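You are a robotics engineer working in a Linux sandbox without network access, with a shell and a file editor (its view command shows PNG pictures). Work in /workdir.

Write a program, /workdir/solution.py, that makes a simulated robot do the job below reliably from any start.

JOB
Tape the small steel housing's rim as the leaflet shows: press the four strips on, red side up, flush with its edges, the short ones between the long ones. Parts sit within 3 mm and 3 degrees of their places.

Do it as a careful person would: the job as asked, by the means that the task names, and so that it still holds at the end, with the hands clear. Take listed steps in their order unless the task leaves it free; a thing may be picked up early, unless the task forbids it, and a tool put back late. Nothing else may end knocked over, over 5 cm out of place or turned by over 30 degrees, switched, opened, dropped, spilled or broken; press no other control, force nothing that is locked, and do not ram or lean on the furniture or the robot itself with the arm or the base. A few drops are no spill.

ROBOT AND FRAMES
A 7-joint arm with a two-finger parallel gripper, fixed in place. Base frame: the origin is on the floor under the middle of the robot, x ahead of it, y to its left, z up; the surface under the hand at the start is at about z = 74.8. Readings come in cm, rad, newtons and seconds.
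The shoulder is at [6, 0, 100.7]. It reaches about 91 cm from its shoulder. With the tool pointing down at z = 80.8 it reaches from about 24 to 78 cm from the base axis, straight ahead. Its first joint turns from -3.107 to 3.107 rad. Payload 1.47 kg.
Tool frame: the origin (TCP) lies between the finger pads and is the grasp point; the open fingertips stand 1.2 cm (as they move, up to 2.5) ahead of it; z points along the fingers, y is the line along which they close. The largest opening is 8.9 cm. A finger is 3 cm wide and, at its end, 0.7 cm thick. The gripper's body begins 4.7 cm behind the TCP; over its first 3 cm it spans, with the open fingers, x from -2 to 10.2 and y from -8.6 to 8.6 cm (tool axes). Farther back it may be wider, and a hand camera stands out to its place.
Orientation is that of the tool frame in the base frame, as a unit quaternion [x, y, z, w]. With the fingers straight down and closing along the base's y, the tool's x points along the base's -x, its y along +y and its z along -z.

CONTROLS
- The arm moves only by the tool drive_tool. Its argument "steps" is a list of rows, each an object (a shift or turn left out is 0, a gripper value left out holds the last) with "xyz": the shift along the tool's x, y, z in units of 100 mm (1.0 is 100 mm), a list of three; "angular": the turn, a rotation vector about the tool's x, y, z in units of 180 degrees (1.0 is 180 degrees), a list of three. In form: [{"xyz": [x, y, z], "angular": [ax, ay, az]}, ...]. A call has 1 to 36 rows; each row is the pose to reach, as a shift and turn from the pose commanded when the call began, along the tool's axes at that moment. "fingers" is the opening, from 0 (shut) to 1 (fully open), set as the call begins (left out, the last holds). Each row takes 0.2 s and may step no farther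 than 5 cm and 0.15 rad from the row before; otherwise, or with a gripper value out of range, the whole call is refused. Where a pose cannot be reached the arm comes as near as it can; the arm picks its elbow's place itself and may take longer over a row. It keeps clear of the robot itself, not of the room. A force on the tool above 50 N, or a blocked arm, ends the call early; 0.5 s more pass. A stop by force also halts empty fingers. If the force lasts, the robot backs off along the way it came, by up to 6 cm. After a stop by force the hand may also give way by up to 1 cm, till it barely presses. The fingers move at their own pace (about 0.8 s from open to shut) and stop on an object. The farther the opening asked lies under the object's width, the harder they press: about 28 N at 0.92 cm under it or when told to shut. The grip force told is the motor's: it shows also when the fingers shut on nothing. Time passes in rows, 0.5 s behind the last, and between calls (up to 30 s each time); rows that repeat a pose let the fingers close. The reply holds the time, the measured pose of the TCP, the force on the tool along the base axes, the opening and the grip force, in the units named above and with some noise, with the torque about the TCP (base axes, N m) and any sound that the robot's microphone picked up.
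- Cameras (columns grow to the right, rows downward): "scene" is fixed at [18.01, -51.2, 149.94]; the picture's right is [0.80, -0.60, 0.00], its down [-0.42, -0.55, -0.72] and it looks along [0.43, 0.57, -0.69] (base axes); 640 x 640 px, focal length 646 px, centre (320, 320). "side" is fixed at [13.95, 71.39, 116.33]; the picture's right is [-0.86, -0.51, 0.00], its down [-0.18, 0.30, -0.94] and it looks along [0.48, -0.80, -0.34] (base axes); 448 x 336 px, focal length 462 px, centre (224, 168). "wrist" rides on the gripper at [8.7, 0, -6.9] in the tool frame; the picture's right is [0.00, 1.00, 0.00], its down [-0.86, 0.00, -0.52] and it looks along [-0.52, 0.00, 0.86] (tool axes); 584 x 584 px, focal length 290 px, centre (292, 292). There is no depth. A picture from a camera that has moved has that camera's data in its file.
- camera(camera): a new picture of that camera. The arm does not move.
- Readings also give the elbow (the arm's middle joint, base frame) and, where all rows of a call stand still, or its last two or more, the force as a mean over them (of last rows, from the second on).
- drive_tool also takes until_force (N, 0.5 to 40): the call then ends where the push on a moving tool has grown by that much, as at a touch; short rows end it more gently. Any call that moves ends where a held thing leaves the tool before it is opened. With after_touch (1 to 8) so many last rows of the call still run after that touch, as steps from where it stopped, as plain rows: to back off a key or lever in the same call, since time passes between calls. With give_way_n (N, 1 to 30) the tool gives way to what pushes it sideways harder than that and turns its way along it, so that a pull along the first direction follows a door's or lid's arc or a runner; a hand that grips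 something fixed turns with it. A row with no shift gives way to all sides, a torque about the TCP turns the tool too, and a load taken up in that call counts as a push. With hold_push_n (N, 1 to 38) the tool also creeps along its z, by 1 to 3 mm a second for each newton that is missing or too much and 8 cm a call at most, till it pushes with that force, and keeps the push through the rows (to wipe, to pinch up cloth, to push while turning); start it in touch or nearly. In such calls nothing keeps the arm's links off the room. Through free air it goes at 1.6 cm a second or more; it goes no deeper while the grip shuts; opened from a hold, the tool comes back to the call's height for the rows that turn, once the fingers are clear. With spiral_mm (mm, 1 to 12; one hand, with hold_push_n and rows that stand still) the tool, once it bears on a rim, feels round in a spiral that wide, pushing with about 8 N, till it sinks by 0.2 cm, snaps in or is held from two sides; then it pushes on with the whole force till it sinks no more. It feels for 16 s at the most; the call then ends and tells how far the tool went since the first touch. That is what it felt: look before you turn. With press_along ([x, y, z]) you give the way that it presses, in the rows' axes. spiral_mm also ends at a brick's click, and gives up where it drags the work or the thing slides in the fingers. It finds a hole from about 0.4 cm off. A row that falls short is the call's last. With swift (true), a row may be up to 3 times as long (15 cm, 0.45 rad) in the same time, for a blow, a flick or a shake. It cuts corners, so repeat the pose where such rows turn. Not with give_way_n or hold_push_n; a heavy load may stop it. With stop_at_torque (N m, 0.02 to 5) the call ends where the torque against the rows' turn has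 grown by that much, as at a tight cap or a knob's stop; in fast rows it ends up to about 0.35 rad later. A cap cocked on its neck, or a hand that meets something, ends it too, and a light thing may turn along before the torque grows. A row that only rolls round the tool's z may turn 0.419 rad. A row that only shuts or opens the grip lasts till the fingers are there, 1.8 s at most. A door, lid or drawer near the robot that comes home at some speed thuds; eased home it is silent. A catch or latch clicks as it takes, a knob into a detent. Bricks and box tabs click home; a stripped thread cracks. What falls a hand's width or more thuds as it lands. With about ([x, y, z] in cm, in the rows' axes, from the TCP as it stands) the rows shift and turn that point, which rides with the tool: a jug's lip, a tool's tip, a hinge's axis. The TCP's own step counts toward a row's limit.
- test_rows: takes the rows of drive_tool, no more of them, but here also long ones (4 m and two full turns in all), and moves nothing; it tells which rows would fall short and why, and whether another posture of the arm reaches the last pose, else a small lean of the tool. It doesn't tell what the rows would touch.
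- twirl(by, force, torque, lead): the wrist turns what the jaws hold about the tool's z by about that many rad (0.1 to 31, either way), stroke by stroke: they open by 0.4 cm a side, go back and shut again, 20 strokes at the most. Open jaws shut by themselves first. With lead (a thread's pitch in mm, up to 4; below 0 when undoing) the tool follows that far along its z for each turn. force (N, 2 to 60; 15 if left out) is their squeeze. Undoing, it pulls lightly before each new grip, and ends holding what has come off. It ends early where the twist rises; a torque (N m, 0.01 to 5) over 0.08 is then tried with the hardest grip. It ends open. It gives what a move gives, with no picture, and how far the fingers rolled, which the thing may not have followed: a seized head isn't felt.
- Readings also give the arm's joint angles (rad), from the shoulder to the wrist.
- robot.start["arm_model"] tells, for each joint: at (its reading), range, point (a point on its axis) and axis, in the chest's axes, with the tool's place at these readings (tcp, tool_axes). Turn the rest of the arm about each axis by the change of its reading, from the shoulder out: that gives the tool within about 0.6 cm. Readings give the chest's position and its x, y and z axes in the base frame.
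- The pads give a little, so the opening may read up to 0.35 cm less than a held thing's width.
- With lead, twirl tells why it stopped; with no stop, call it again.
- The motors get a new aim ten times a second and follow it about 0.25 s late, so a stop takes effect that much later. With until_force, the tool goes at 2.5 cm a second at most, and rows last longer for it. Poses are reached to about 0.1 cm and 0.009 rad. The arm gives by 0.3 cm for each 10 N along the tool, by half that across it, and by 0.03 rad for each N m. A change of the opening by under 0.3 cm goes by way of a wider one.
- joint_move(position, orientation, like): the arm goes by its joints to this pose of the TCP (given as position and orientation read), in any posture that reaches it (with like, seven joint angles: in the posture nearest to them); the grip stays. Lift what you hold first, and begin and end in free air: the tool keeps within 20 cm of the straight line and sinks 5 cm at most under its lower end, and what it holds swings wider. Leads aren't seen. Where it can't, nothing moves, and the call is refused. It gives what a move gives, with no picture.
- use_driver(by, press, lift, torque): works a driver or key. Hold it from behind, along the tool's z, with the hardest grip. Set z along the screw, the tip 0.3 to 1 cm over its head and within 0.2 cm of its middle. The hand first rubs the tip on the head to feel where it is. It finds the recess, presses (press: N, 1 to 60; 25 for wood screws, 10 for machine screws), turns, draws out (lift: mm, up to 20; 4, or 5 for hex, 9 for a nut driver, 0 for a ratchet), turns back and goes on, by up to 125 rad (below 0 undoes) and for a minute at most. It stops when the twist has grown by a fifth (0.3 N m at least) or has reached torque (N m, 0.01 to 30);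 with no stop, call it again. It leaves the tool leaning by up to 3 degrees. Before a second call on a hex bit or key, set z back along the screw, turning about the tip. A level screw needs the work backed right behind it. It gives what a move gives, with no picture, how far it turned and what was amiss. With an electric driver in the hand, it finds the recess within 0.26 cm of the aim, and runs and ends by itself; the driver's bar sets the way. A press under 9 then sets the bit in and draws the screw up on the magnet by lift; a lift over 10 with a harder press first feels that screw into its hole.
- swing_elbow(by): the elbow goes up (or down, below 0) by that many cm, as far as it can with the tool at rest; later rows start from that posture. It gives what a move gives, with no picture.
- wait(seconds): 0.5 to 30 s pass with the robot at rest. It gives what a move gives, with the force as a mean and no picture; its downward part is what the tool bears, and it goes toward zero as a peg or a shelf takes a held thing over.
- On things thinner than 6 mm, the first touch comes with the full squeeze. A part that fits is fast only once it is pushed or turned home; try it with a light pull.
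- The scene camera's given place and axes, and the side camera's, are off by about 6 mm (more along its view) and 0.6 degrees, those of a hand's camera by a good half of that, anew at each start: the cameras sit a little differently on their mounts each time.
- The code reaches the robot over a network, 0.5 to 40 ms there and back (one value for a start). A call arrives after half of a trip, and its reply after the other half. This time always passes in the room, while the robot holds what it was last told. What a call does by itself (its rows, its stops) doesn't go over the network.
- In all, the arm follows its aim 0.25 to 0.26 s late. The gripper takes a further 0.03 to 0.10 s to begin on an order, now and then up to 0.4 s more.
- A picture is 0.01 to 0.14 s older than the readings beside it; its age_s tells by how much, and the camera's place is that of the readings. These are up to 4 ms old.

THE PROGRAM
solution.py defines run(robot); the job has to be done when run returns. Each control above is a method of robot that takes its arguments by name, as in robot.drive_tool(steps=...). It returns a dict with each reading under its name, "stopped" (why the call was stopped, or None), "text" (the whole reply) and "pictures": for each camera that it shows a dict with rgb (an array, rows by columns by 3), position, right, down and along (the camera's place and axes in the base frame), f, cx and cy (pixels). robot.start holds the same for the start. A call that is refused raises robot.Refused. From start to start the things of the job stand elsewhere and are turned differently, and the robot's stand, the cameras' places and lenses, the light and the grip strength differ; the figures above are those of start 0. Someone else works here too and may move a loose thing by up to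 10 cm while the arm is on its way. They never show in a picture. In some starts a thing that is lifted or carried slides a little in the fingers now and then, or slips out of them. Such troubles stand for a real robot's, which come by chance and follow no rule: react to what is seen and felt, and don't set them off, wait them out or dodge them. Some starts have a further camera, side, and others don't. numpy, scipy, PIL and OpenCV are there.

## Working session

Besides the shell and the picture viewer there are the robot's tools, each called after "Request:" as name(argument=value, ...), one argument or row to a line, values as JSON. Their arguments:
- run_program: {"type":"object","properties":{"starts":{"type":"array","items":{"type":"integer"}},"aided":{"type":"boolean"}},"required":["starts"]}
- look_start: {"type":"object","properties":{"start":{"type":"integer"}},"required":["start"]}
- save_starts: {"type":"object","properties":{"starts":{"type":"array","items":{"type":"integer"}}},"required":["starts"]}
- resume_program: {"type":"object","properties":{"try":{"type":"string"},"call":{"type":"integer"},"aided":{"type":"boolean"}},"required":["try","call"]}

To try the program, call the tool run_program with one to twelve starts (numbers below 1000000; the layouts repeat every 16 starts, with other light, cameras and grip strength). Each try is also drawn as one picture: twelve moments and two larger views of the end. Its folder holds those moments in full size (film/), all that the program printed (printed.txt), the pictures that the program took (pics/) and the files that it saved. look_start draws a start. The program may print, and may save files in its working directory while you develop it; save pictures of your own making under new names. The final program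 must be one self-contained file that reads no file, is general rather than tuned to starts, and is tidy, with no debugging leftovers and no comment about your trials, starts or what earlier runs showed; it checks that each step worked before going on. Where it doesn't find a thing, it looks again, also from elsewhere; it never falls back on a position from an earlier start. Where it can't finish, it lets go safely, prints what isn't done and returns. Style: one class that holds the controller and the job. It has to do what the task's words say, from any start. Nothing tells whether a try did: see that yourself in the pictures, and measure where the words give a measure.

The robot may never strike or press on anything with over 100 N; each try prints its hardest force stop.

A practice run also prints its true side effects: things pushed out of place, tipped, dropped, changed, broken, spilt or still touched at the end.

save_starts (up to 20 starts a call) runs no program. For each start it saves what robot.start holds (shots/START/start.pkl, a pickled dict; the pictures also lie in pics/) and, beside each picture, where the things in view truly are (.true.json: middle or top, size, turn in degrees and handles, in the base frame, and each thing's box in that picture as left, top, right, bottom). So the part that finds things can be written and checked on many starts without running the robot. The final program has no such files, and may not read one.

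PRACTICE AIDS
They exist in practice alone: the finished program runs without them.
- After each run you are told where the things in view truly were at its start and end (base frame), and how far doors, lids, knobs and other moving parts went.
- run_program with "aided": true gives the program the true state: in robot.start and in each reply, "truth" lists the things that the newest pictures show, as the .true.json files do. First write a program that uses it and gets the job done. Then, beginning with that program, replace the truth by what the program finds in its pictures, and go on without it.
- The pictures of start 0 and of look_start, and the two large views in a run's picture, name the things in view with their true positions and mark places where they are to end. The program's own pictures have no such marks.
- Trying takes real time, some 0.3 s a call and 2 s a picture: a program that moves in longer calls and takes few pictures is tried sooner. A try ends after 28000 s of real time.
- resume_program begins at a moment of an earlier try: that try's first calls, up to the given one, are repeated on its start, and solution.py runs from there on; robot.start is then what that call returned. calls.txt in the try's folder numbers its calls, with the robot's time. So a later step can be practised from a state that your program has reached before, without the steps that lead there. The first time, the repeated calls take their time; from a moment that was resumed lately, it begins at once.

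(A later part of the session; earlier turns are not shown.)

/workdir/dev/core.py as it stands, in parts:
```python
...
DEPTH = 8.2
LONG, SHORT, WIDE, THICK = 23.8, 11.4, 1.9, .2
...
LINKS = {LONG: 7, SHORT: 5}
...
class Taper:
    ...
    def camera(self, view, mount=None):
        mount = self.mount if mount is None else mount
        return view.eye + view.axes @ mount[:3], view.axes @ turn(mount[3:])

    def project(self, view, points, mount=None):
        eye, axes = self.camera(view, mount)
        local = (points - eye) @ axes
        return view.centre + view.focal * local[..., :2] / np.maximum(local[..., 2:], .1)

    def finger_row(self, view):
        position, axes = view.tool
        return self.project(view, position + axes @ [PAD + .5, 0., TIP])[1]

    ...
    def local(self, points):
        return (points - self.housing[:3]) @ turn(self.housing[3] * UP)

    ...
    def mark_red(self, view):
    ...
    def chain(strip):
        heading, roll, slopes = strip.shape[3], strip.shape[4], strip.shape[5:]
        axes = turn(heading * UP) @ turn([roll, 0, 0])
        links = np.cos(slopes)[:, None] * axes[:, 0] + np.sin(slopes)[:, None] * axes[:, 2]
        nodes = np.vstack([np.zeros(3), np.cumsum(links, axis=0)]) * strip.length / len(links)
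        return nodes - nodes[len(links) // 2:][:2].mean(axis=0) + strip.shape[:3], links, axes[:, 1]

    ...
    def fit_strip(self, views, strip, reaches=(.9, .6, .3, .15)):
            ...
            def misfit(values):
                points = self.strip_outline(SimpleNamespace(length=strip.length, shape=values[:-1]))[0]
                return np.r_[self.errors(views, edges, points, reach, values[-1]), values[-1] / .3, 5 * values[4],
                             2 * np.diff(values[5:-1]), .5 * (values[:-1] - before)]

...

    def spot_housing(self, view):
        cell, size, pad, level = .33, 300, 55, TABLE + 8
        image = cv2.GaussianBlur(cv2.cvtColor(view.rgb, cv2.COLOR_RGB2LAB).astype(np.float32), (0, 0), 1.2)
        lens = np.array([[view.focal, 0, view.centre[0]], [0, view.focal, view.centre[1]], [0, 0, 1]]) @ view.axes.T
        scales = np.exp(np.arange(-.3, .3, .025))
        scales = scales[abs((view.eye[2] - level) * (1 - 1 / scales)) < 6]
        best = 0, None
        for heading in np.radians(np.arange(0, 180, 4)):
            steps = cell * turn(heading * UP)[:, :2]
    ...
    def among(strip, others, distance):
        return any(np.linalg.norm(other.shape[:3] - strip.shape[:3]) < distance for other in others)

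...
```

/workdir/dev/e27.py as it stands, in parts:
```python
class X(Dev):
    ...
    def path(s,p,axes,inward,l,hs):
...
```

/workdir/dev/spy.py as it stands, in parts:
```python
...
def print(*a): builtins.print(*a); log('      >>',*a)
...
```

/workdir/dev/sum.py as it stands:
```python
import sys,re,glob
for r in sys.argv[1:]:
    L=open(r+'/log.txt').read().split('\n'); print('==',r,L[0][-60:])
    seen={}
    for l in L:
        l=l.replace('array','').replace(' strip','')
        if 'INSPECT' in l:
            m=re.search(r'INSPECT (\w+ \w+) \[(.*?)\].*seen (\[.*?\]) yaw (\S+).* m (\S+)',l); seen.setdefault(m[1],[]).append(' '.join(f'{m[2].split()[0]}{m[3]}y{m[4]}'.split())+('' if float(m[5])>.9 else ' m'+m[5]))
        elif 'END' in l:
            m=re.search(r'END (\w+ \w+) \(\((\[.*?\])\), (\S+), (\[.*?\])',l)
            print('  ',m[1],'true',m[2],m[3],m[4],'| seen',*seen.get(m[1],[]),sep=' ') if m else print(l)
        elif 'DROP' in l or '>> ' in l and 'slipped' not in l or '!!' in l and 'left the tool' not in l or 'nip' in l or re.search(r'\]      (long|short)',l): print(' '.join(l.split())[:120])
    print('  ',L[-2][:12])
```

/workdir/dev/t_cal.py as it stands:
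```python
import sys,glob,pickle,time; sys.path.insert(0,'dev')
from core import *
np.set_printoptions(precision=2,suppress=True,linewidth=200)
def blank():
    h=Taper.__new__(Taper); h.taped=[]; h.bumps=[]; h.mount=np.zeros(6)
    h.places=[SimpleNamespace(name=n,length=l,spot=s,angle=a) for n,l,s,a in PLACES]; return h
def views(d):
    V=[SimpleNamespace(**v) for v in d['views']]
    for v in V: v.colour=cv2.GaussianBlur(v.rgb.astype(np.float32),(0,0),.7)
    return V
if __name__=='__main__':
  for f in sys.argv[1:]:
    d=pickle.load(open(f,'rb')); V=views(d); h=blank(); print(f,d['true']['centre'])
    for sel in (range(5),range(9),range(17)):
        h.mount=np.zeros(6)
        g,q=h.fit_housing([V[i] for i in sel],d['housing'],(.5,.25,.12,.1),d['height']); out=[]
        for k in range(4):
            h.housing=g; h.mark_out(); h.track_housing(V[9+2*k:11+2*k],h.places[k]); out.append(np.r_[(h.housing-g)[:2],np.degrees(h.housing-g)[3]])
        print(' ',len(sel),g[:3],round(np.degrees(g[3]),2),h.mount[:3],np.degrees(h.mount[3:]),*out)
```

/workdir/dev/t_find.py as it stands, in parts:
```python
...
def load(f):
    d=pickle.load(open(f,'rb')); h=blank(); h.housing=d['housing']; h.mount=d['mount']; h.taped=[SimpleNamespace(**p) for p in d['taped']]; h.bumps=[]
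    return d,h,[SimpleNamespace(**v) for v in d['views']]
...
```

```bash
cd /workdir; python dev/sum.py runs/050_start*
```

```text
== runs/050_start1  44s] housing [62.31 -9.69 82.17] -90.09 [ 0.02 -0.15  0.03]
[113 168s] DROP at [-26.39 7.69 14.83] holding False
[114 168s] long [-25.84 7.83 -5.37] -90.0 31 [74.8, 78.9]
[130 199s] DROP at [-26.21 7.93 -0.35] holding False
[131 199s] long [-25.44 7.93 -5.47] -90.0 32 [74.8, 78.5]
[149 242s] DROP at [-25.76 8.02 9.73] holding False
[150 242s] long [-23.54 7.94 -5.67] -90.0 24 [74.8, 78.3]
   near long true [-0.  , -0.03] -90.0 [82.2, 82.4] | seen 0.09[0.01 0.07]y0.2 0.07[0.02 0.03]y0.2
   far long true [0.  , 0.23] -90.0 [82.2, 82.4] | seen 0.23[-0.01 0.21]y-0.3 0.24[-0. 0.23]y-0.4
   left short true [0.06, 0.  ] 180.0 [82.2, 82.4] | seen 0.07[0.06 0.04]y0.1 0.08[0.06 0.04]y0.1
   right short true [ 0.14, -0.1 ] 0.0 [82.2, 82.4] | seen 0.19[ 0.16 -0.08]y-0.3 0.19[ 0.16 -0.08]y-0.3
   [351 513s] E
== runs/050_start10 [27 44s] housing [62.3   0.31 82.19] -89.99 [0.22 0.22 0.28]
   near long true [-0.  ,  0.11] -90.0 [82.2, 82.4] | seen 0.16[-0.06 0.13]y-0.1 0.16[-0.05 0.14]y-0.2
   far long true [ 0.  , -0.01] -90.0 [82.2, 82.4] | seen 0.11[0.02 0.05]y0.4 0.12[0.02 0.04]y0.4
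   left short true [-0.09,  0.  ] -180.0 [82.2, 82.4] | seen 0.11[-0.07 0.04]y0.4 0.11[-0.06 0.05]y0.4
   right short true [-0.01, -0.  ] 0.0 [82.2, 82.4] | seen 0.05[-0.02 0.03]y0.2 0.04[-0. 0.02]y0.2
   [303 414s] E
== runs/050_start11  44s] housing [57.32  0.31 82.18] -89.95 [-0.07 -0.48 -0.13]
   near long true [-0.  , -0.11] -90.0 [82.2, 82.4] | seen 0.17[-0.06 -0.16]y-0.0 0.19[-0.06 -0.17]y-0.1
   far long true [ 0.  , -0.09] -91.0 [82.2, 82.4] | seen 0.15[ 0.04 -0.04]y-0.5 0.14[ 0.03 -0.04]y-0.5
   left short true [-0.01,  0.  ] 180.0 [82.2, 82.4] | seen 0.1[-0.08 0.05]y0.2 0.09[-0.08 0.04]y0.1
   right short true [ 0.01, -0.  ] 0.0 [82.2, 82.4] | seen 0.04[0.01 0.03]y0.0 0.05[0.02 0.04]y-0.0
   [302 410s] E
== runs/050_start12  43s] housing [57.31 -9.67 82.19] -89.93 [ 0.14 -0.06  0.24]
   near long true [-0.  ,  0.01] -90.0 [82.2, 82.4] | seen 0.12[-0.01 0.01]y-0.5 0.13[-0.01 0.02]y-0.6
   far long true [0.  , 0.19] -89.0 [82.2, 82.4] | seen 0.22[-0.02 0.16]y0.6 0.23[-0.03 0.15]y0.7
   left short true [0.02, 0.  ] 180.0 [82.2, 82.4] | seen 0.06[ 0.04 -0.02]y-0.2 0.05[ 0.05 -0. ]y-0.2
   right short true [ 0.08, -0.  ] 0.0 [82.2, 82.4] | seen 0.06[0.06 0. ]y0.2 0.07[ 0.06 -0. ]y0.2
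   [301 400s] E
== runs/050_start14  44s] housing [62.32  0.33 82.18] -90.01 [ 0.11  0.03 -0.47]
   near long true [-0.,  0.] -90.0 [82.2, 82.4] | seen 0.08[-0.02 -0.08]y0.1 0.08[-0. -0.08]y0.1
   far long true [ 0., -0.] -90.0 [82.2, 82.4] | seen 0.1[0.06 0.02]y-0.2 0.12[0.05 0.06]y-0.3
   left short true [-0.09,  0.  ] -180.0 [82.2, 82.4] | seen 0.1[-0.1 0.01]y0.1 0.11[-0.1 -0.01]y0.2
   right short true [-0.01, -0.  ] 0.0 [82.2, 82.4] | seen 0.09[-0.05 -0.04]y-0.3 0.18[-0.05 -0.14]y-0.3
   [296 401s] E
== runs/050_start2 [27 44s] housing [62.31 -9.66 82.18] -89.95 [0.16 0.05 0.52]
   near long true [-0.  ,  0.02] -90.0 [82.2, 82.4] | seen 0.03[ 0.01 -0. ]y0.1 0.05[ 0.02 -0. ]y0.1
   far long true [ 0.  , -0.12] -90.0 [82.2, 82.4] | seen 0.1[ 0. -0.]y0.5 0.11[-0.01 -0.05]y0.4
   left short true [-0.07, -0.1 ] 180.0 [82.2, 82.4] | seen 0.09[-0.04 -0.06]y-0.2 0.1[-0.03 -0.07]y-0.3
   right short true [-0.03,  0.1 ] 0.0 [82.2, 82.4] | seen 0.15[0.02 0.13]y0.3 0.15[0.03 0.12]y0.2
   [300 406s] E
== runs/050_start3  44s] housing [62.3  -9.69 82.19] -90.07 [-0.11  0.14  0.25]
   near long true [ 0.1, -0. ] -90.0 [82.2, 82.4] | seen 0.14[ 0.09 -0.02]y0.2 0.14[ 0.09 -0.04]y0.2
   far long true [0. , 0.1] -90.0 [82.2, 82.4] | seen 0.11[0.08 0.07]y-0.1 0.12[0.07 0.09]y0.0
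   left short true [-0.01,  0.  ] -180.0 [82.2, 82.4] | seen 0.08[0.06 0.05]y0.0 0.09[0.06 0.06]y0.1
   right short true [-0.09, -0.  ] 0.0 [82.2, 82.4] | seen 0.05[-0.04 0.02]y0.1 0.03[-0.03 0.01]y0.0
   [295 400s] E
== runs/050_start4  44s] housing [57.32  0.32 82.16] -89.95 [-0.34  0.22  0.3 ]
   near long true [-0.1 ,  0.07] -90.0 [82.2, 82.5] | seen 0.12[-0.06 0.03]y-0.2 0.13[-0.08 0.04]y-0.2
   far long true [0.  , 0.03] -89.0 [82.2, 82.4] | seen 0.04[ 0.03 -0.02]y0.0 0.05[0.04 0. ]y-0.1
   left short true [0.01, 0.1 ] -179.0 [82.2, 82.4] | seen 0.06[0.06 0.02]y0.1 0.06[0.06 0.01]y0.0
   right short true [-0.01, -0.  ] 1.0 [82.2, 82.4] | seen 0.04[0. 0.02]y0.2 0.04[0. 0.02]y0.2
   [300 408s] E
== runs/050_start6  45s] housing [57.31 -9.69 82.2 ] -89.93 [-0.19 -0.01  0.53]
   near long true [-0.  , -0.09] -90.0 [82.2, 82.4] | seen 0.12[-0.02 -0.09]y-0.3 0.08[-0.01 -0.05]y-0.3
   far long true [0.1 , 0.09] -90.0 [82.2, 82.4] | seen 0.17[0.14 0.09]y-0.0 0.16[0.13 0.09]y0.0
   left short true [ 0.01, -0.1 ] 180.0 [82.2, 82.4] | seen 0.08[-0. -0.07]y0.1 0.08[-0. -0.07]y0.2
   right short true [-0.11, -0.1 ] 0.0 [82.2, 82.4] | seen 0.08[-0.01 -0.04]y0.3 0.08[-0.01 -0.06]y0.2
   [296 395s] E
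== runs/050_start7  43s] housing [57.32 -9.67 82.18] -89.97 [ 0.11  0.09 -0.39]
[41 70s] DROP at [-31.91 -16. 15.16] holding False
[42 70s] long [-31.38 -17.8 -7.18] -102.0 90 [74.0, 75.9]
>> not done: the far long, because it is nowhere to be seen
   near long true [-0.  , -0.01] -90.0 [82.2, 82.4] | seen 0.08[-0.01 -0.07]y0.2 0.09[-0.01 -0.07]y0.2
   left short true [-0.01,  0.  ] 180.0 [82.2, 82.4] | seen 0.06[-0.04 0.03]y-0.2 0.05[-0.03 0.02]y-0.2
   right short true [0.01, 0.1 ] 0.0 [82.2, 82.4] | seen 0.07[-0.04 0.05]y0.0 0.06[-0.02 0.05]y0.1
   [346 460s] E
== runs/050_start8  43s] housing [57.3   0.33 82.19] -89.94 [ 0.16 -0.13 -0.39]
   near long true [-0. , -0.1] -90.0 [82.2, 82.4] | seen 0.15[-0. -0.13]y0.4 0.15[-0.01 -0.13]y0.4
   far long true [0., 0.] -90.0 [82.2, 82.4] | seen 0.15[-0.06 0.02]y0.4 0.17[-0.07 0.02]y0.4
   left short true [0.09, 0.  ] 180.0 [82.2, 82.4] | seen 0.1[ 0.04 -0.08]y0.1 0.07[ 0.03 -0.06]y-0.0
   right short true [ 0.11, -0.  ] 0.0 [82.2, 82.4] | seen 0.1[ 0.04 -0.04]y0.5 0.1[ 0.03 -0.05]y0.5
   [294 394s] E
== runs/050_start9  44s] housing [ 62.32 -14.7   82.19] -90.02 [0.22 0.18 0.04]
[254 358s] DROP at [23.6 7.47 3.66] holding False
[255 358s] short [24.47 7.34 -4.09] -93.0 2 [77.9, 78.2]
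   near long true [-0.  ,  0.03] -90.0 [82.2, 82.4] | seen 0.11[-0.06 -0.01]y-0.3 0.11[-0.06 -0.01]y-0.2
   far long true [0.1 , 0.07] -90.0 [82.2, 82.4] | seen 0.12[0.07 0.02]y-0.2 0.09[ 0.07 -0. ]y-0.1
   left short true [0.05, 0.1 ] -180.0 [82.2, 82.4] | seen 0.09[0.08 0.04]y0.1 0.08[0.07 0.03]y0.1
   right short true [ 0.05, -0.  ] 0.0 [82.2, 82.4] | seen 0.03[ 0.03 -0. ]y0.1 0.04[0.03 0.01]y0.2
   [333 460s] E
```

```bash
cd /workdir; head -12 runs/050_start7/log.txt | cut -c1-200; ls runs/050_start7/*.pkl | head -4; python - <<'EOF'
import pickle,cv2,numpy as np,glob
f=sorted(glob.glob('runs/050_start7/f_*.pkl'))[1]
d=pickle.load(open(f,'rb'))
cv2.imwrite('/tmp/a.png',np.hstack([v['rgb'][:420,:,::-1] for v in d['views']]))
print([t for t in d['truth'] if 'long' in t['name']])
EOF
ls runs/050_start7/pics/*scene.png
```

```text
[27 43s] housing [57.32 -9.67 82.18] -89.97 [ 0.11  0.09 -0.39]
[33 50s] find at [-27.   2.  -4.] [(23.8, 1.0, 1.0), (23.8, 0.98, 1.0)]
[33 50s] strip [-29.87   1.59  -7.04] [ 90.  -0. -32. -37. -19.   7.  33.  34.  25.]
[38 63s] picked arcs [0.6 3.9] depth [0.38 1.68] head 90.0 1.89 9.8
   !! 41 70.5 stopped in row 10: the held thing left the tool; the commanded pose is [41.3, 22.24, 97.34]
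      >> near long strip: the strip slipped out of the fingers; trying again
[41 70s] DROP at [-31.91 -16.    15.16] holding False
[42 70s]      long  [-31.38 -17.8   -7.18] -102.0 90 [74.0, 75.9]
[51 80s] find at [-31.93 -10.    -6.  ] [(23.8, 1.0, 0.92)]
[51 80s] strip [-28.11   7.59  -7.07] [ 91.  -0. -27. -34. -34.  -7.  18.  39.  30.]
[56 92s] picked arcs [-3.9 -0.6] depth [1.71 0.35] head 90.0 1.85 9.9
[66 113s]   settled 3 [0.02 0.02 0.06] [ 0.08 -0.08 -0.03]
runs/050_start7/f_033.pkl
runs/050_start7/f_051.pkl
runs/050_start7/f_126.pkl
runs/050_start7/f_132.pkl
[{'name': 'long foam tape strip', 'centre': [39.5, 21.7, 75.0], 'size': [23.8, 1.9, 0.2], 'yaw': -102.0, 'tilt': 90, 'foot_top_z': [74.0, 75.9]}, {'name': 'long foam tape strip', 'centre': [64.9, 18.5, 77.7], 'size': [23.8, 1.9, 0.2], 'yaw': -90.0, 'tilt': 7, 'foot_top_z': [74.8, 80.7]}]
runs/050_start7/pics/000_scene.png
runs/050_start7/pics/052_scene.png
```

View /tmp/a.png

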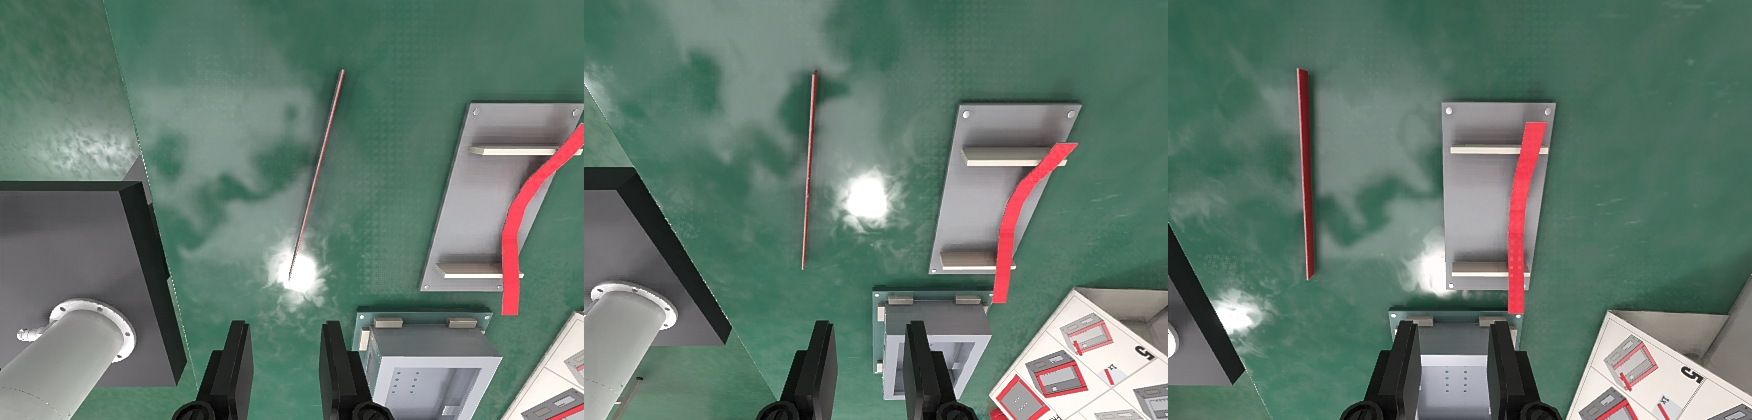

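```bash
cd /workdir; cp dev/core.py dev/core_v3.py; python - <<'EOF'
s=open('dev/core.py').read()
def rep(a,b,n=1):
    global s
    assert s.count(a)==n,(s.count(a),a)
    s=s.replace(a,b)
rep("values[-1] / .3, 5 * values[4],\n                             2 * np.diff(values[5:-1]),","values[-1] / .3,\n                             2.5 * np.sin(2 * values[4]), 2 * np.diff(values[5:-1]),")
rep("""    def spot_housing(""","""    def bars(self, view, length, height):
        eye, axes = self.camera(view)
        redness = view.redness[:int(self.finger_row(view))]
        for share in (.3, .65):
            mask = (redness > share * np.percentile(redness, 25)).astype(np.uint8)
            for contour in cv2.findContours(mask, cv2.RETR_LIST, cv2.CHAIN_APPROX_SIMPLE)[0]:
                rays = np.c_[(contour[:, 0] - view.centre) / view.focal, np.ones(len(contour))] @ axes.T
                plan = eye + rays * (height - eye[2]) / np.minimum(rays[:, 2:], -.1)
                centre, size, angle = cv2.minAreaRect(plan[:, :2].astype(np.float32))
                if abs(max(size) - length) < 2 and min(size) < 3.5:
                    yield np.r_[centre, height, np.radians(angle + 90 * (size[1] > size[0]))]

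    def find_fallen(self, views, length):
        fits = []
        for roll, height in ((0., THICK), (np.pi / 2, WIDE / 2)):
            guesses = []
            for view in views:
                for bar in self.bars(view, length, self.housing[2] - DEPTH + height):
                    guess = SimpleNamespace(length=length, shape=np.r_[bar, roll, np.zeros(LINKS[length])])
                    if not self.among(guess, guesses, .4):
                        guesses.append(guess)
            fits += [self.fit_strip(views, guess) for guess in guesses]
        return fits

    def spot_housing(""")
open('dev/core.py','w').write(s)
EOF
cat > dev/t_fall.py <<'EOF'
import sys; sys.path.insert(0,'dev')
from t_cal import *
def load(f):
    d=pickle.load(open(f,'rb')); h=blank(); h.housing=d['housing']; h.mount=d['mount']; h.taped=[SimpleNamespace(**p) for p in d['taped']]; h.floor=-8.15
    V=views(d)
    for v in V: h.mark_red(v)
    return d,h,V
if __name__=='__main__':
  for f in sys.argv[1:]:
    d,h,V=load(f); t=time.time()
    for L in (LONG,SHORT):
        for s in h.find_fallen(V,L):
            n=h.chain(s)[0]; mid=(n[1:]+n[:-1])/2
            red=[np.median(map_coordinates(v.redness,h.project(v,mid)[:,::-1].T,order=1)) for v in V]
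            print(f[5:],L,round(s.match,2),round(s.share,2),*np.array(s.ends)*1,h.local(s.shape[:3]),np.degrees(s.shape[3:]).round(0),np.round(red))
EOF
python dev/t_fall.py runs/050_start7/f_*.pkl runs/046_start7/f_2[6-9]*.pkl runs/046_start7/f_3*.pkl
```

```text
050_start7/f_051.pkl 23.8 0.47 0.26 1 0 [-28.93 -18.35  -7.42] [ 66. -37.  10.  13.  12.  12.  12.  11.  13.] [-0.  3. 75.]
050_start7/f_051.pkl 23.8 0.55 0.45 0 1 [-31.42 -18.17  -8.23] [ 77. -38.  -0.   0.   1.   1.   0.   0.   1.] [-14.  -7.  77.]
050_start7/f_051.pkl 23.8 0.94 1.0 1 1 [-31.29 -17.68  -7.1 ] [102.  90.  25.  26.  25.  25.  25.  26.  24.] [32. 51. 75.]
050_start7/f_126.pkl 23.8 1.0 1.0 1 1 [-31.28 -17.85  -7.26] [83. 87.  5.  6.  5.  5.  6.  5.  6.] [70. 78. 84.]
050_start7/f_126.pkl 23.8 1.0 1.0 1 1 [-31.28 -17.85  -7.26] [83. 87.  5.  6.  5.  5.  6.  5.  6.] [70. 78. 84.]
050_start7/f_126.pkl 23.8 1.0 1.0 1 1 [-31.28 -17.85  -7.26] [83. 87.  6.  6.  5.  5.  6.  5.  6.] [70. 78. 84.]
050_start7/f_126.pkl 11.4 0.48 0.3 0 1 [-12.69  28.7   -8.24] [176.   2.   2.   1.   1.   1.   4.] [6. 7. 6.]
050_start7/f_126.pkl 11.4 0.0 0.0 0 0 [-13.63 -25.82  -8.  ] [0. 0. 0. 0. 0. 0. 0.] [-42. -45. -10.]
050_start7/f_126.pkl 11.4 0.0 0.0 0 0 [-14.38 -24.73  -8.  ] [0. 0. 0. 0. 0. 0. 0.] [-43. -43. -20.]
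050_start7/f_126.pkl 11.4 0.36 0.26 0 0 [-13.65  28.11  -7.35] [178.  90.   1.   1.   1.  -0.   0.] [7. 7. 6.]
050_start7/f_126.pkl 11.4 0.0 0.0 0 0 [-14.12 -25.03  -7.25] [ 0. 90.  0.  0.  0.  0.  0.] [-44. -42. -10.]
050_start7/f_126.pkl 11.4 0.0 0.0 0 0 [-14.85 -23.96  -7.25] [ 0. 90.  0.  0.  0.  0.  0.] [-42. -43. -20.]
050_start7/f_132.pkl 23.8 0.6 0.27 1 0 [-31.62 -18.13  -7.75] [ 85. -14.  -9.  -8.  -8.  -8.  -9. -10. -13.] [ 0. 84. 85.]
050_start7/f_132.pkl 23.8 0.97 0.84 1 0 [-31.1  -18.1   -7.61] [78. 86.  1.  1.  0.  0.  1.  1.  0.] [ 0. 84. 79.]
050_start7/f_138.pkl 23.8 0.58 0.24 0 0 [-31.81 -17.75  -7.18] [ 88. -30. -13. -11. -10. -11. -11. -11. -14.] [35. 82.  0.]
050_start7/f_138.pkl 23.8 0.58 0.24 1 0 [-31.56 -17.86  -7.29] [ 87. -30. -12. -11. -10. -11. -11. -11. -14.] [37. 83.  0.]
050_start7/f_138.pkl 23.8 1.0 0.89 1 1 [-31.23 -17.89  -7.25] [74. 87. -3. -3. -4. -3. -3. -3. -3.] [75. 82.  0.]
050_start7/f_138.pkl 23.8 1.0 0.89 1 1 [-31.23 -17.89  -7.25] [75. 87. -3. -3. -3. -3. -2. -3. -3.] [75. 82.  0.]
050_start7/f_138.pkl 11.4 0.0 0.0 0 0 [-11.84   3.91  -8.  ] [172.   0.   0.   0.   0.   0.   0.] [ -8. -21. -15.]
050_start7/f_138.pkl 11.4 0.0 0.0 0 0 [-12.3    4.07  -7.25] [172.  90.   0.   0.   0.   0.   0.] [-17. -20. -14.]
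050_start7/f_156.pkl 11.4 0.0 0.0 0 0 [18.04  4.37 -8.  ] [0. 0. 0. 0. 0. 0. 0.] [-3. -2. -1.]
050_start7/f_156.pkl 11.4 0.0 0.0 0 0 [17.54  4.49 -7.25] [ 0. 90.  0.  0.  0.  0.  0.] [-2. -2. -1.]
050_start7/f_162.pkl 23.8 0.67 0.44 1 0 [-30.78 -18.08  -7.77] [ 78. -64.  -2.  -1.  -1.  -1.  -1.  -1.  -2.] [74.  0. -3.]
050_start7/f_162.pkl 23.8 0.61 0.35 1 0 [-31.14 -17.52  -7.47] [ 77.  63.  -1.  -1.  -1.  -1.   0. -10.  -7.] [ 6.  6. 30.]
050_start7/f_162.pkl 23.8 0.48 0.82 0 0 [-29.11 -18.21  -6.76] [78. 85.  6.  1.  1.  1.  1.  1.  2.] [70. 34. 36.]
050_start7/f_174.pkl 23.8 0.7 0.0 0 0 [-32.36 -16.93  -6.61] [72. 10.  6.  6.  5.  6.  5.  5.  6.] [74. 76. 78.]
050_start7/f_174.pkl 23.8 1.0 0.0 0 1 [-30.87 -17.46  -6.8 ] [65. 10. 13. 13. 12. 13. 12. 11. 12.] [69. 75. 73.]
050_start7/f_174.pkl 23.8 0.7 0.0 0 0 [-32.18 -17.06  -6.69] [81. 87.  4.  4.  4.  4.  4.  4.  3.] [73. 75. 81.]
050_start7/f_174.pkl 11.4 0.0 0.0 0 0 [-14.77   2.43  -8.  ] [1. 0. 0. 0. 0. 0. 0.] [ -7. -22. -31.]
050_start7/f_174.pkl 11.4 0.0 0.0 0 0 [-14.86   2.57  -7.25] [ 1. 90.  0.  0.  0.  0.  0.] [ -7. -24. -27.]
050_start7/f_186.pkl 11.4 0.67 0.37 1 0 [-26.01 -19.54  -8.53] [ 69. -46.   8.   8.   9.   9.   9.] [ 0. 53. 71.]
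050_start7/f_186.pkl 11.4 0.63 0.39 1 0 [-25.79 -19.72  -8.84] [ 77. -47.   1.   1.   1.   1.   1.] [ 0. 49. 70.]
050_start7/f_186.pkl 11.4 0.7 0.76 1 0 [-25.31 -19.22  -7.19] [95. 86. 19. 18. 19. 18. 19.] [ 0. 73. 71.]
050_start7/f_186.pkl 11.4 0.7 0.76 1 0 [-25.3  -19.22  -7.19] [94. 86. 18. 17. 17. 17. 17.] [ 0. 73. 71.]
050_start7/f_192.pkl 23.8 0.97 0.0 0 0 [-30.62 -18.05  -7.26] [80. 18. -3. -4. -3. -3. -3. -4. -1.] [79. 88.  0.]
050_start7/f_192.pkl 23.8 1.0 0.0 0 1 [-31.4  -18.1   -7.44] [89. 86. 13. 12. 12. 12. 12. 12. 11.] [81. 88.  0.]
050_start7/f_192.pkl 11.4 0.0 0.0 0 0 [ 7.84 11.   -8.  ] [90.  0.  0.  0.  0.  0.  0.] [-30. -13. -30.]
050_start7/f_192.pkl 11.4 0.0 0.0 0 0 [ 7.64 11.05 -7.25] [90. 90.  0.  0.  0.  0.  0.] [-30. -13. -30.]
050_start7/f_204.pkl 23.8 0.48 0.29 1 0 [-31.28 -17.88  -7.27] [ 65. -39.  15.  13.  13.  13.  13.  13.  17.] [49. 82. -6.]
050_start7/f_204.pkl 23.8 0.57 0.47 1 0 [-31.59 -18.31  -9.3 ] [ 76. -61.   1.   1.   1.   2.   1.   1.   2.] [73. 56. 20.]
050_start7/f_204.pkl 23.8 0.55 0.47 1 0 [-31.19 -17.29  -5.86] [ 77. -41.   0.   0.   1.   1.   0.   0.   1.] [  9.  81. -14.]
050_start7/f_204.pkl 23.8 0.99 1.0 1 1 [-31.39 -17.92  -7.44] [94. 88. 16. 17. 16. 16. 17. 16. 17.] [71. 80. 72.]
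050_start7/f_204.pkl 23.8 0.99 1.0 1 1 [-31.39 -17.92  -7.44] [93. 88. 15. 16. 15. 16. 16. 16. 16.] [71. 80. 72.]
046_start7/f_281.pkl 11.4 0.0 0.0 0 0 [-15.31   3.44  -8.  ] [178.   0.   0.   0.   0.   0.   0.] [-21. -25. -10.]
046_start7/f_281.pkl 11.4 0.0 0.0 0 0 [-15.4    3.61  -7.25] [178.  90.   0.   0.   0.   0.   0.] [-23. -26. -10.]
046_start7/f_287.pkl 11.4 0.96 0.0 0 1 [15.52  7.95 -7.99] [ 8. -0.  1. -1.  1. -1. -2.] [6. 0. 0.]
046_start7/f_287.pkl 11.4 0.02 0.0 0 0 [-13.83  24.27  -7.5 ] [49. -0. -4. -4. -4. -4. -4.] [-34. -33.   0.]
046_start7/f_287.pkl 11.4 0.0 0.0 0 0 [-23.43 -15.36  -8.  ] [0. 0. 0. 0. 0. 0. 0.] [-43. -18. -49.]
046_start7/f_287.pkl 11.4 0.0 0.0 0 0 [ 15.04 -48.73  -8.  ] [0. 0. 0. 0. 0. 0. 0.] [  0.   0. -22.]
046_start7/f_287.pkl 11.4 0.0 0.0 0 0 [15.39  7.52 -7.25] [ 8. 90.  0.  0.  0.  0.  0.] [5. 0. 0.]
046_start7/f_287.pkl 11.4 0.0 0.0 0 0 [-12.82  23.83  -7.25] [54. 90.  0.  0.  0.  0.  0.] [-10.  -3.   0.]
046_start7/f_287.pkl 11.4 0.0 0.0 0 0 [-22.57 -15.42  -7.25] [ 0. 90.  0.  0.  0.  0.  0.] [-40. -18. -49.]
046_start7/f_287.pkl 11.4 0.0 0.0 0 0 [ 14.88 -48.32  -7.25] [ 0. 90.  0.  0.  0.  0.  0.] [  0.   0. -22.]
046_start7/f_293.pkl 11.4 0.73 0.22 0 1 [15.57  7.94 -7.94] [ 9. -3.  3.  1.  2. -3.  3.] [6. 0. 6.]
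046_start7/f_293.pkl 11.4 0.34 0.15 0 1 [14.69  7.72 -7.13] [ 5. 92. -4. -5. -3. -4. -4.] [5. 0. 6.]
046_start7/f_293.pkl 11.4 0.32 0.13 0 1 [14.75  7.1  -7.09] [17. 91.  9.  9.  8.  9.  8.] [6. 0. 6.]
046_start7/f_311.pkl 11.4 0.69 0.52 1 1 [15.6   7.91 -8.15] [ 9.  7. -1. -1. -1.  0.  5.] [6. 6. 0.]
046_start7/f_311.pkl 11.4 0.17 0.0 0 0 [15.01  7.79 -7.84] [ 8. 91. -0. -1. -0. -1. -1.] [6. 5. 0.]
046_start7/f_317.pkl 11.4 0.0 0.0 0 0 [-15.01   2.42  -8.  ] [0. 0. 0. 0. 0. 0. 0.] [-11. -25. -29.]
046_start7/f_317.pkl 11.4 0.0 0.0 0 0 [-15.1    2.55  -7.25] [ 0. 90.  0.  0.  0.  0.  0.] [-10. -29. -27.]
046_start7/f_329.pkl 11.4 0.0 0.0 0 0 [ 7.56 10.97 -8.  ] [90.  0.  0.  0.  0.  0.  0.] [-28. -11. -31.]
046_start7/f_329.pkl 11.4 0.0 0.0 0 0 [ 7.37 11.02 -7.25] [90. 90.  0.  0.  0.  0.  0.] [-31. -12. -32.]
046_start7/f_341.pkl 11.4 0.0 0.0 0 0 [-8.78 -8.92 -8.  ] [90.  0.  0.  0.  0.  0.  0.] [-17.  -7.   0.]
```

```bash
cd /workdir && wc -l dev/core.py dev/spy.py && sed -n 1,330p dev/core.py
```

```text
  943 dev/core.py
   78 dev/spy.py
 1021 total
"""Tape the rim of the small steel housing: two long foam strips, then two short ones between them."""
from types import SimpleNamespace

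import cv2
import numpy as np
from scipy.ndimage import map_coordinates
from scipy.optimize import least_squares
from scipy.spatial.transform import Rotation

UP = np.array([0., 0., 1.])
TABLE = 74.8
HALF = np.array([12., 8.])
RIM = 2.
DEPTH = 8.2
LONG, SHORT, WIDE, THICK = 23.8, 11.4, 1.9, .2
ATTEMPTS = 16
FLUSH = .27
LINKS = {LONG: 7, SHORT: 5}
SHOULDER = np.array([6., 0., 100.7])
TIP, PAD, SPAN = 2.5, 1.5, 8.9
OPEN, SHUT, TIGHT, DEEP, SLACK, STUB, NIP = 3., 1.45, 1.2, 1.4, 1.1, .8, np.radians(15)
HAND = np.array([(x, y, z) for xs, ys, zs in (
    ((-1.6, 0, 1.6), (-3.4, 3.4), (0, -2)), ((-1.8, 1.8), (-5, -3, 3, 5), (-2.5, -4.7)),
    ((-2.5, 0, 2.5), (-6.5, -3, 0, 3, 6.5), (-5.2, -8)), ((-5.5, 0, 5.5), (-6, 0, 6), (-10, -16, -22, -28)),
    ((5, 8, 10.4), (-2.8, 0, 2.8), (-4.7, -9))) for x in xs for y in ys for z in zs], float)
PLACES = (('near long strip', LONG, (0., -7.), 0.), ('far long strip', LONG, (0., 7.), 0.),
          ('left short strip', SHORT, (-11., 0.), np.pi / 2), ('right short strip', SHORT, (11., 0.), np.pi / 2))


def turn(vector):
    return Rotation.from_rotvec(vector).as_matrix()


def upright(heading, pitch=0.):
    x = np.array([np.cos(heading), np.sin(heading), 0.])
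    return np.column_stack([x, np.cross(x, UP), -UP]) @ turn([0., pitch, 0.])


def wrap(angle):
    return (angle + np.pi) % (2 * np.pi) - np.pi


class Taper:
    def __init__(self, robot):
        self.robot = robot
        self.position = None
        self.note(robot.start)
        wrist = self.view(robot.start['pictures']['wrist'])
        self.lens, self.lens_axes = self.axes.T @ (wrist.eye - self.position), self.axes.T @ wrist.axes
        self.mount = np.zeros(6)
        self.housing = None
        self.carrying = False
        self.floor = .8 - DEPTH
        self.places = [SimpleNamespace(name=name, length=length, spot=spot, angle=angle)
                       for name, length, spot, angle in PLACES]
        self.taped, self.bumps, self.nipped = [], [], []
        self.hints, self.racked = {LONG: [], SHORT: []}, {LONG: [], SHORT: []}

    def note(self, reply):
        self.reply, self.before = reply, self.position
        self.position = np.array(reply['position'], float)
        self.axes = Rotation.from_quat(reply['orientation']).as_matrix()

    @staticmethod
    def heading(axes):
        return np.arctan2(axes[0, 1], -axes[1, 1])

    @staticmethod
    def reaches(position, axes):
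        wrist = position - 24.7 * axes[:, 2] - SHOULDER
        along = wrist @ axes[:, 2]
        across = np.linalg.norm(wrist - along * axes[:, 2])
        return np.hypot(across - 7.6, along) < 63.7 and np.hypot(*position[:2]) > 27

    def within_reach(self, position, axes):
        inward = (SHOULDER - position) * [1, 1, 0]
        for share in np.arange(0, .4, .01):
            if self.reaches(position + share * inward, axes):
                return position + share * inward
        return position

    def follow(self, poses, **options):
        rows = [{'xyz': (self.axes.T @ (position - self.position) / 10).tolist(),
                 'angular': (Rotation.from_matrix(self.axes.T @ axes).as_rotvec() / np.pi).tolist()}
                for position, axes in poses]
        self.note(self.robot.drive_tool(steps=rows, **options))
        return self.reply['stopped']

    def move(self, position, axes=None, step=3., **options):
        axes = self.axes if axes is None else axes
        while True:
            swing = self.heading(axes) - self.heading(self.axes)
            tilt = Rotation.from_matrix((turn(swing * UP) @ self.axes).T @ axes).as_rotvec()
            way = position - self.position
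            count = 1 + int(max(np.linalg.norm(way) / step, (abs(swing) + np.linalg.norm(tilt)) / .12))
            poses = [(self.position + share * way, turn(share * swing * UP) @ self.axes @ turn(share * tilt))
                     for share in np.arange(1, min(count, 35) + 1) / count]
            stopped = self.follow(poses + poses[-1:], **options)
            if stopped or count <= 35 or np.linalg.norm(self.position - poses[-1][0]) > 1:
                return stopped

    def travel(self, position, axes=None, step=3.):
        axes = self.axes if axes is None else axes
        for _ in range(3):
            stopped = self.move(position, axes, step)
            if self.carrying and not self.holding():
                raise RuntimeError('the strip slipped out of the fingers')
            if np.linalg.norm(self.reply['force']) > 12:
                raise RuntimeError('the hand met something on its way')
            if np.linalg.norm(self.position - position) < 1:
                return
            if stopped and 'left the tool' not in stopped:
                break
        raise RuntimeError('the hand did not get to where it was sent')

    def settle(self, position, axes, slack=.06):
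        for _ in range(8):
            error = abs(self.axes.T @ (position - self.position)) / [1.3, 1, 2]
            twist = abs(Rotation.from_matrix(self.axes.T @ axes).as_rotvec()) / [2, 3, 1]
            if error.max() < slack and twist.max() < slack / 18:
                return
            self.travel(position, axes)

    def touch(self, way, step=.1):
        start = self.position
        for _ in range(3):
            if not self.move(start + way, step=step, until_force=3.):
                return False
            before = self.position
            if self.move(before + way * .3 / np.linalg.norm(way), step=.1, until_force=3.):
                return True
        return True

    def rise(self, height=4.):
        gap = self.housing[2] + height - self.corner(self.position, self.axes)[2]
        if gap > .5:
            self.travel(self.position + min(gap, 6) * UP, step=1.5)
        if gap > 6.5:
            self.travel(self.within_reach(self.position + (gap - 6) * UP, self.axes), step=1.5)

    @staticmethod
    def corner(position, axes):
        return position + axes @ [-PAD * np.sign(axes[2, 0]), 0., TIP]

    def holding(self):
        return self.reply['gripper_force'] > 2 and self.reply['width'] > WIDE - .35

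    def fingers(self, width):
        self.note(self.robot.drive_tool(steps=[{}] * 3, fingers=width / SPAN))

    def home(self, position, heading):
        bearing = np.arctan2(position[1], position[0])
        self.note(self.robot.joint_move(
            position=position.tolist(), orientation=Rotation.from_matrix(upright(heading)).as_quat().tolist(),
            like=[bearing, .2, 0., 1.8, 0., 1.2, bearing - heading]))

    def view(self, picture):
        return SimpleNamespace(
            rgb=picture['rgb'], colour=cv2.GaussianBlur(picture['rgb'].astype(np.float32), (0, 0), .7),
            eye=np.array(picture['position'], float), focal=picture['f'],
            axes=np.column_stack([picture['right'], picture['down'], picture['along']]),
            centre=np.array([picture['cx'], picture['cy']]) - .5, tool=(self.position, self.axes))

    def snap(self):
        view = self.view(self.robot.camera(camera='wrist')['pictures']['wrist'])
        view.eye, view.axes = self.position + self.axes @ self.lens, self.axes @ self.lens_axes
        return view

    def viewpoint(self, target, heading, height, aside, pitches):
        level = upright(heading)
        eye = height * (UP + .21 * level[:, 0]) + aside * level[:, 1]
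        leans = [(roll, pitch) for pitch in pitches for roll in (0, -.2, .2, -.4, .4)]
        poses = []
        for roll, pitch in leans:
            axes = level @ turn([0, pitch, 0]) @ turn([roll, 0, 0])
            if abs(np.arctan2(aside, height) - roll) < .55:
                poses.append((target + turn(pitch * level[:, 1]) @ eye - axes @ self.lens, axes))
        return next((pose for pose in poses if self.reaches(*pose) and self.clearance(*pose) > 3), poses[0])

    def look(self, target, heading, height, asides=(-.3, 0., .3)):
        height = max(height, self.housing[2] + 17 - target[2])
        outward = np.sign(upright(heading)[:, 1] @ (target - SHOULDER))
        for shift in (0, .1, .2, .3, .4):
            poses = [self.viewpoint(target, heading, height, (aside - shift * outward) * height,
                                    (-.28, .28, -.15, .15, 0) if 0 < k < len(asides) - 1 else (0, .15, -.15, .3, -.3))
                     for k, aside in enumerate(asides)]
            if all(self.reaches(*pose) for pose in poses):
                break
        self.rise()
        views = []
        if np.linalg.norm(poses[-1][0] - self.position) < np.linalg.norm(poses[0][0] - self.position):
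            poses.reverse()
        for position, axes in poses:
            if self.move(self.within_reach(position, axes), axes) and np.linalg.norm(self.reply['force']) > 8:
                raise RuntimeError('the hand met something on its way')
            views.append(self.snap())
        return views

    def camera(self, view, mount=None):
        mount = self.mount if mount is None else mount
        return view.eye + view.axes @ mount[:3], view.axes @ turn(mount[3:])

    def project(self, view, points, mount=None):
        eye, axes = self.camera(view, mount)
        local = (points - eye) @ axes
        return view.centre + view.focal * local[..., :2] / np.maximum(local[..., 2:], .1)

    def finger_row(self, view):
        position, axes = view.tool
        return self.project(view, position + axes @ [PAD + .5, 0., TIP])[1]

    def trace(self, view, image, outline, reach):
        points, tangents, outward = outline
        at = self.project(view, points)
        along = self.project(view, points + .05 * tangents) - at
        along /= np.linalg.norm(along, axis=1, keepdims=True) + 1e-9
        normal = along[:, ::-1] * [1, -1]
        spread = np.sum((self.project(view, points + .05 * outward) - at) * normal, axis=1) / .05
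        normal *= np.sign(spread)[:, None]
        limit = np.maximum(reach * abs(spread), 2.)
        offsets = np.arange(-np.ceil(min(limit.max(), 30)) - 1.5, np.ceil(min(limit.max(), 30)) + 2, .5)
        grid = (at[:, None, None] + offsets[:, None, None] * normal[:, None, None]
                + np.arange(-2, 3)[:, None] * along[:, None, None])
        profile = cv2.remap(image, grid.reshape(len(at), -1, 2).astype(np.float32), None, cv2.INTER_CUBIC,
                            borderMode=cv2.BORDER_REPLICATE)
        profile = profile.reshape(len(at), len(offsets), 5, -1).mean(axis=2)
        fall = profile[:, :-2] - profile[:, 2:]
        fall = fall[..., 0] if image.ndim == 2 else np.linalg.norm(fall, axis=2)
        offsets = offsets[2:-2]
        before, here, after = fall[:, :-2], fall[:, 1:-1], fall[:, 2:]
        peaks = (here >= before) & (here > after) & (here > 4) & (abs(offsets) <= limit[:, None])
        merit = peaks * np.sqrt(abs(here)) * (1 - .6 * (offsets / limit[:, None]) ** 2)
        pick = np.arange(len(at)), merit.argmax(axis=1)
        bend = np.minimum((before - 2 * here + after)[pick], -1e-6)
        shift = offsets[pick[1]] + .25 * (before - after)[pick] / bend
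        seen = (at > 4).all(axis=1) & (at[:, 0] < image.shape[1] - 4) & (at[:, 1] < self.finger_row(view))
        return SimpleNamespace(pixel=at + shift[:, None] * normal, normal=normal, shift=shift, seen=seen,
                               found=seen & peaks[pick], strength=here[pick])

    def errors(self, views, edges, points, reach, bloom, mount=None):
        errors = np.concatenate([np.sum((self.project(view, points, mount) - edge.pixel) * edge.normal, 1)[edge.found]
                                 for view, edge in zip(views, edges)]) + bloom
        scale = .3 + 3 * reach
        return np.sign(errors) * scale * np.sqrt(np.log1p((errors / scale) ** 2))

    @staticmethod
    def rim_outline():
        rows = []
        for half, side in ((HALF, 1), (HALF - RIM, -1)):
            for axis in (0, 1):
                tangent, outward = np.eye(3)[axis], np.eye(3)[1 - axis]
                rows += [(run * tangent + sign * half[1 - axis] * outward, tangent, side * sign * outward)
                         for sign in (-1, 1) for run in np.linspace(.6 - half[axis], half[axis] - .6, 24)]
        return np.array(rows).transpose(1, 0, 2)

    @staticmethod
    def placed(outline, housing):
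        points, tangents, outward = outline @ turn(housing[3] * UP).T
        return points + housing[:3], tangents, outward

    def fit_housing(self, views, housing, reaches, height=None):
        rim = self.rim_outline()
        for reach in reaches:
            edges = [self.trace(view, view.colour, self.placed(rim, housing), reach) for view in views]

            def misfit(values):
                points = self.placed(rim, values[:4])[0]
                return np.r_[self.errors(views, edges, points, reach, values[10], values[4:10]),
                             values[4:] / [.3, .3, .6, .005, .005, .005, .3],
                             0 if height is None else 500 * (values[2] - height)]

            values = least_squares(misfit, np.r_[housing, self.mount, 0], x_scale='jac', max_nfev=20).x
            housing, self.mount = values[:4], values[4:10]
        edges = [self.trace(view, view.colour, self.placed(rim, housing), .1) for view in views]
        agree = sum(np.sum(edge.found & (abs(edge.shift) < 1.2)) for edge in edges)
        return housing, agree / max(1, sum(edge.seen.sum() for edge in edges))

    def track_housing(self, views, place):
        rim = self.rim_outline()
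        for other in self.taped + [place]:
            apart = abs((self.world(rim[0]) - other.centre) @ turn(other.heading * UP))[:, :2]
            rim = rim[:, (apart > [other.length / 2 + .6, 1.8]).any(axis=1)]
        marks = [(other.outline, [view.redness for view in views]) for other in self.taped]
        marks += [(rim, [view.colour for view in views])] * (rim.shape[1] > 0)
        for reach in (.5, .25, .12):
            edges = [[self.trace(view, image, self.placed(outline, self.housing), reach)
                      for view, image in zip(views, images)] for outline, images in marks]

            def misfit(change):
                return np.concatenate([self.errors(views, traced, self.placed(outline, self.housing + change)[0], reach, 0)
                                       for traced, (outline, _) in zip(edges, marks)] + [change / [.2, .2, 1e-4, .02]])

            self.housing = self.housing + least_squares(misfit, np.zeros(4), x_scale='jac', max_nfev=12).x
        self.mark_out()

    def mark_out(self):
        for place in self.places:
            place.centre, place.heading = self.world([*place.spot, 0]), self.housing[3] + place.angle

    def local(self, points):
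        return (points - self.housing[:3]) @ turn(self.housing[3] * UP)

    def world(self, points):
        return self.housing[:3] + np.asarray(points, float) @ turn(self.housing[3] * UP).T

    def hidden(self, view, points):
        eye, points = self.local(self.camera(view)[0]), self.local(points)
        way = (eye - points) * (np.maximum(-points[:, 2], 0) / (eye[2] - points[:, 2]))[:, None]
        over = [(abs(points + share * way)[:, :2] < HALF + .1).all(axis=1) for share in np.linspace(0, 1, 8)]
        through = (abs(points + way)[:, :2] < HALF - RIM - .1).all(axis=1)
        return (points[:, 2] < -.4) & np.any(over, axis=0) & ~(over[0] & through)

    def mark_red(self, view):
        red, green, blue = view.colour.transpose(2, 0, 1)
        mask = red - np.maximum(green, blue) > .3 * (red + 20)
        glare = ~mask & (red > green - 12) & (red > (np.percentile(red[mask], 60) if mask.any() else 255))
        blind = cv2.morphologyEx(glare.astype(np.uint8), cv2.MORPH_OPEN, np.ones((5, 5)))
        blind[int(self.finger_row(view)):] = 1
        for place in self.taped:
            box = np.array([(-1, -1, 1), (1, -1, 1), (1, 1, 1), (-1, 1, 1)]) * [place.length / 2 + .3, 1.25, THICK]
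            corners = self.project(view, place.centre + box @ turn(place.heading * UP).T)
            cv2.fillConvexPoly(blind, np.round(corners).astype(np.int32), 1)
        mask = cv2.morphologyEx((mask | (blind > 0)).astype(np.uint8), cv2.MORPH_CLOSE, np.ones((5, 5)))
        view.redness = red - green
        view.core = np.where(blind, -1, cv2.distanceTransform(mask, cv2.DIST_L2, 3))

    def core_at(self, view, points):
        return map_coordinates(view.core, self.project(view, points)[:, ::-1].T, order=0, cval=-1.)

    @staticmethod
```

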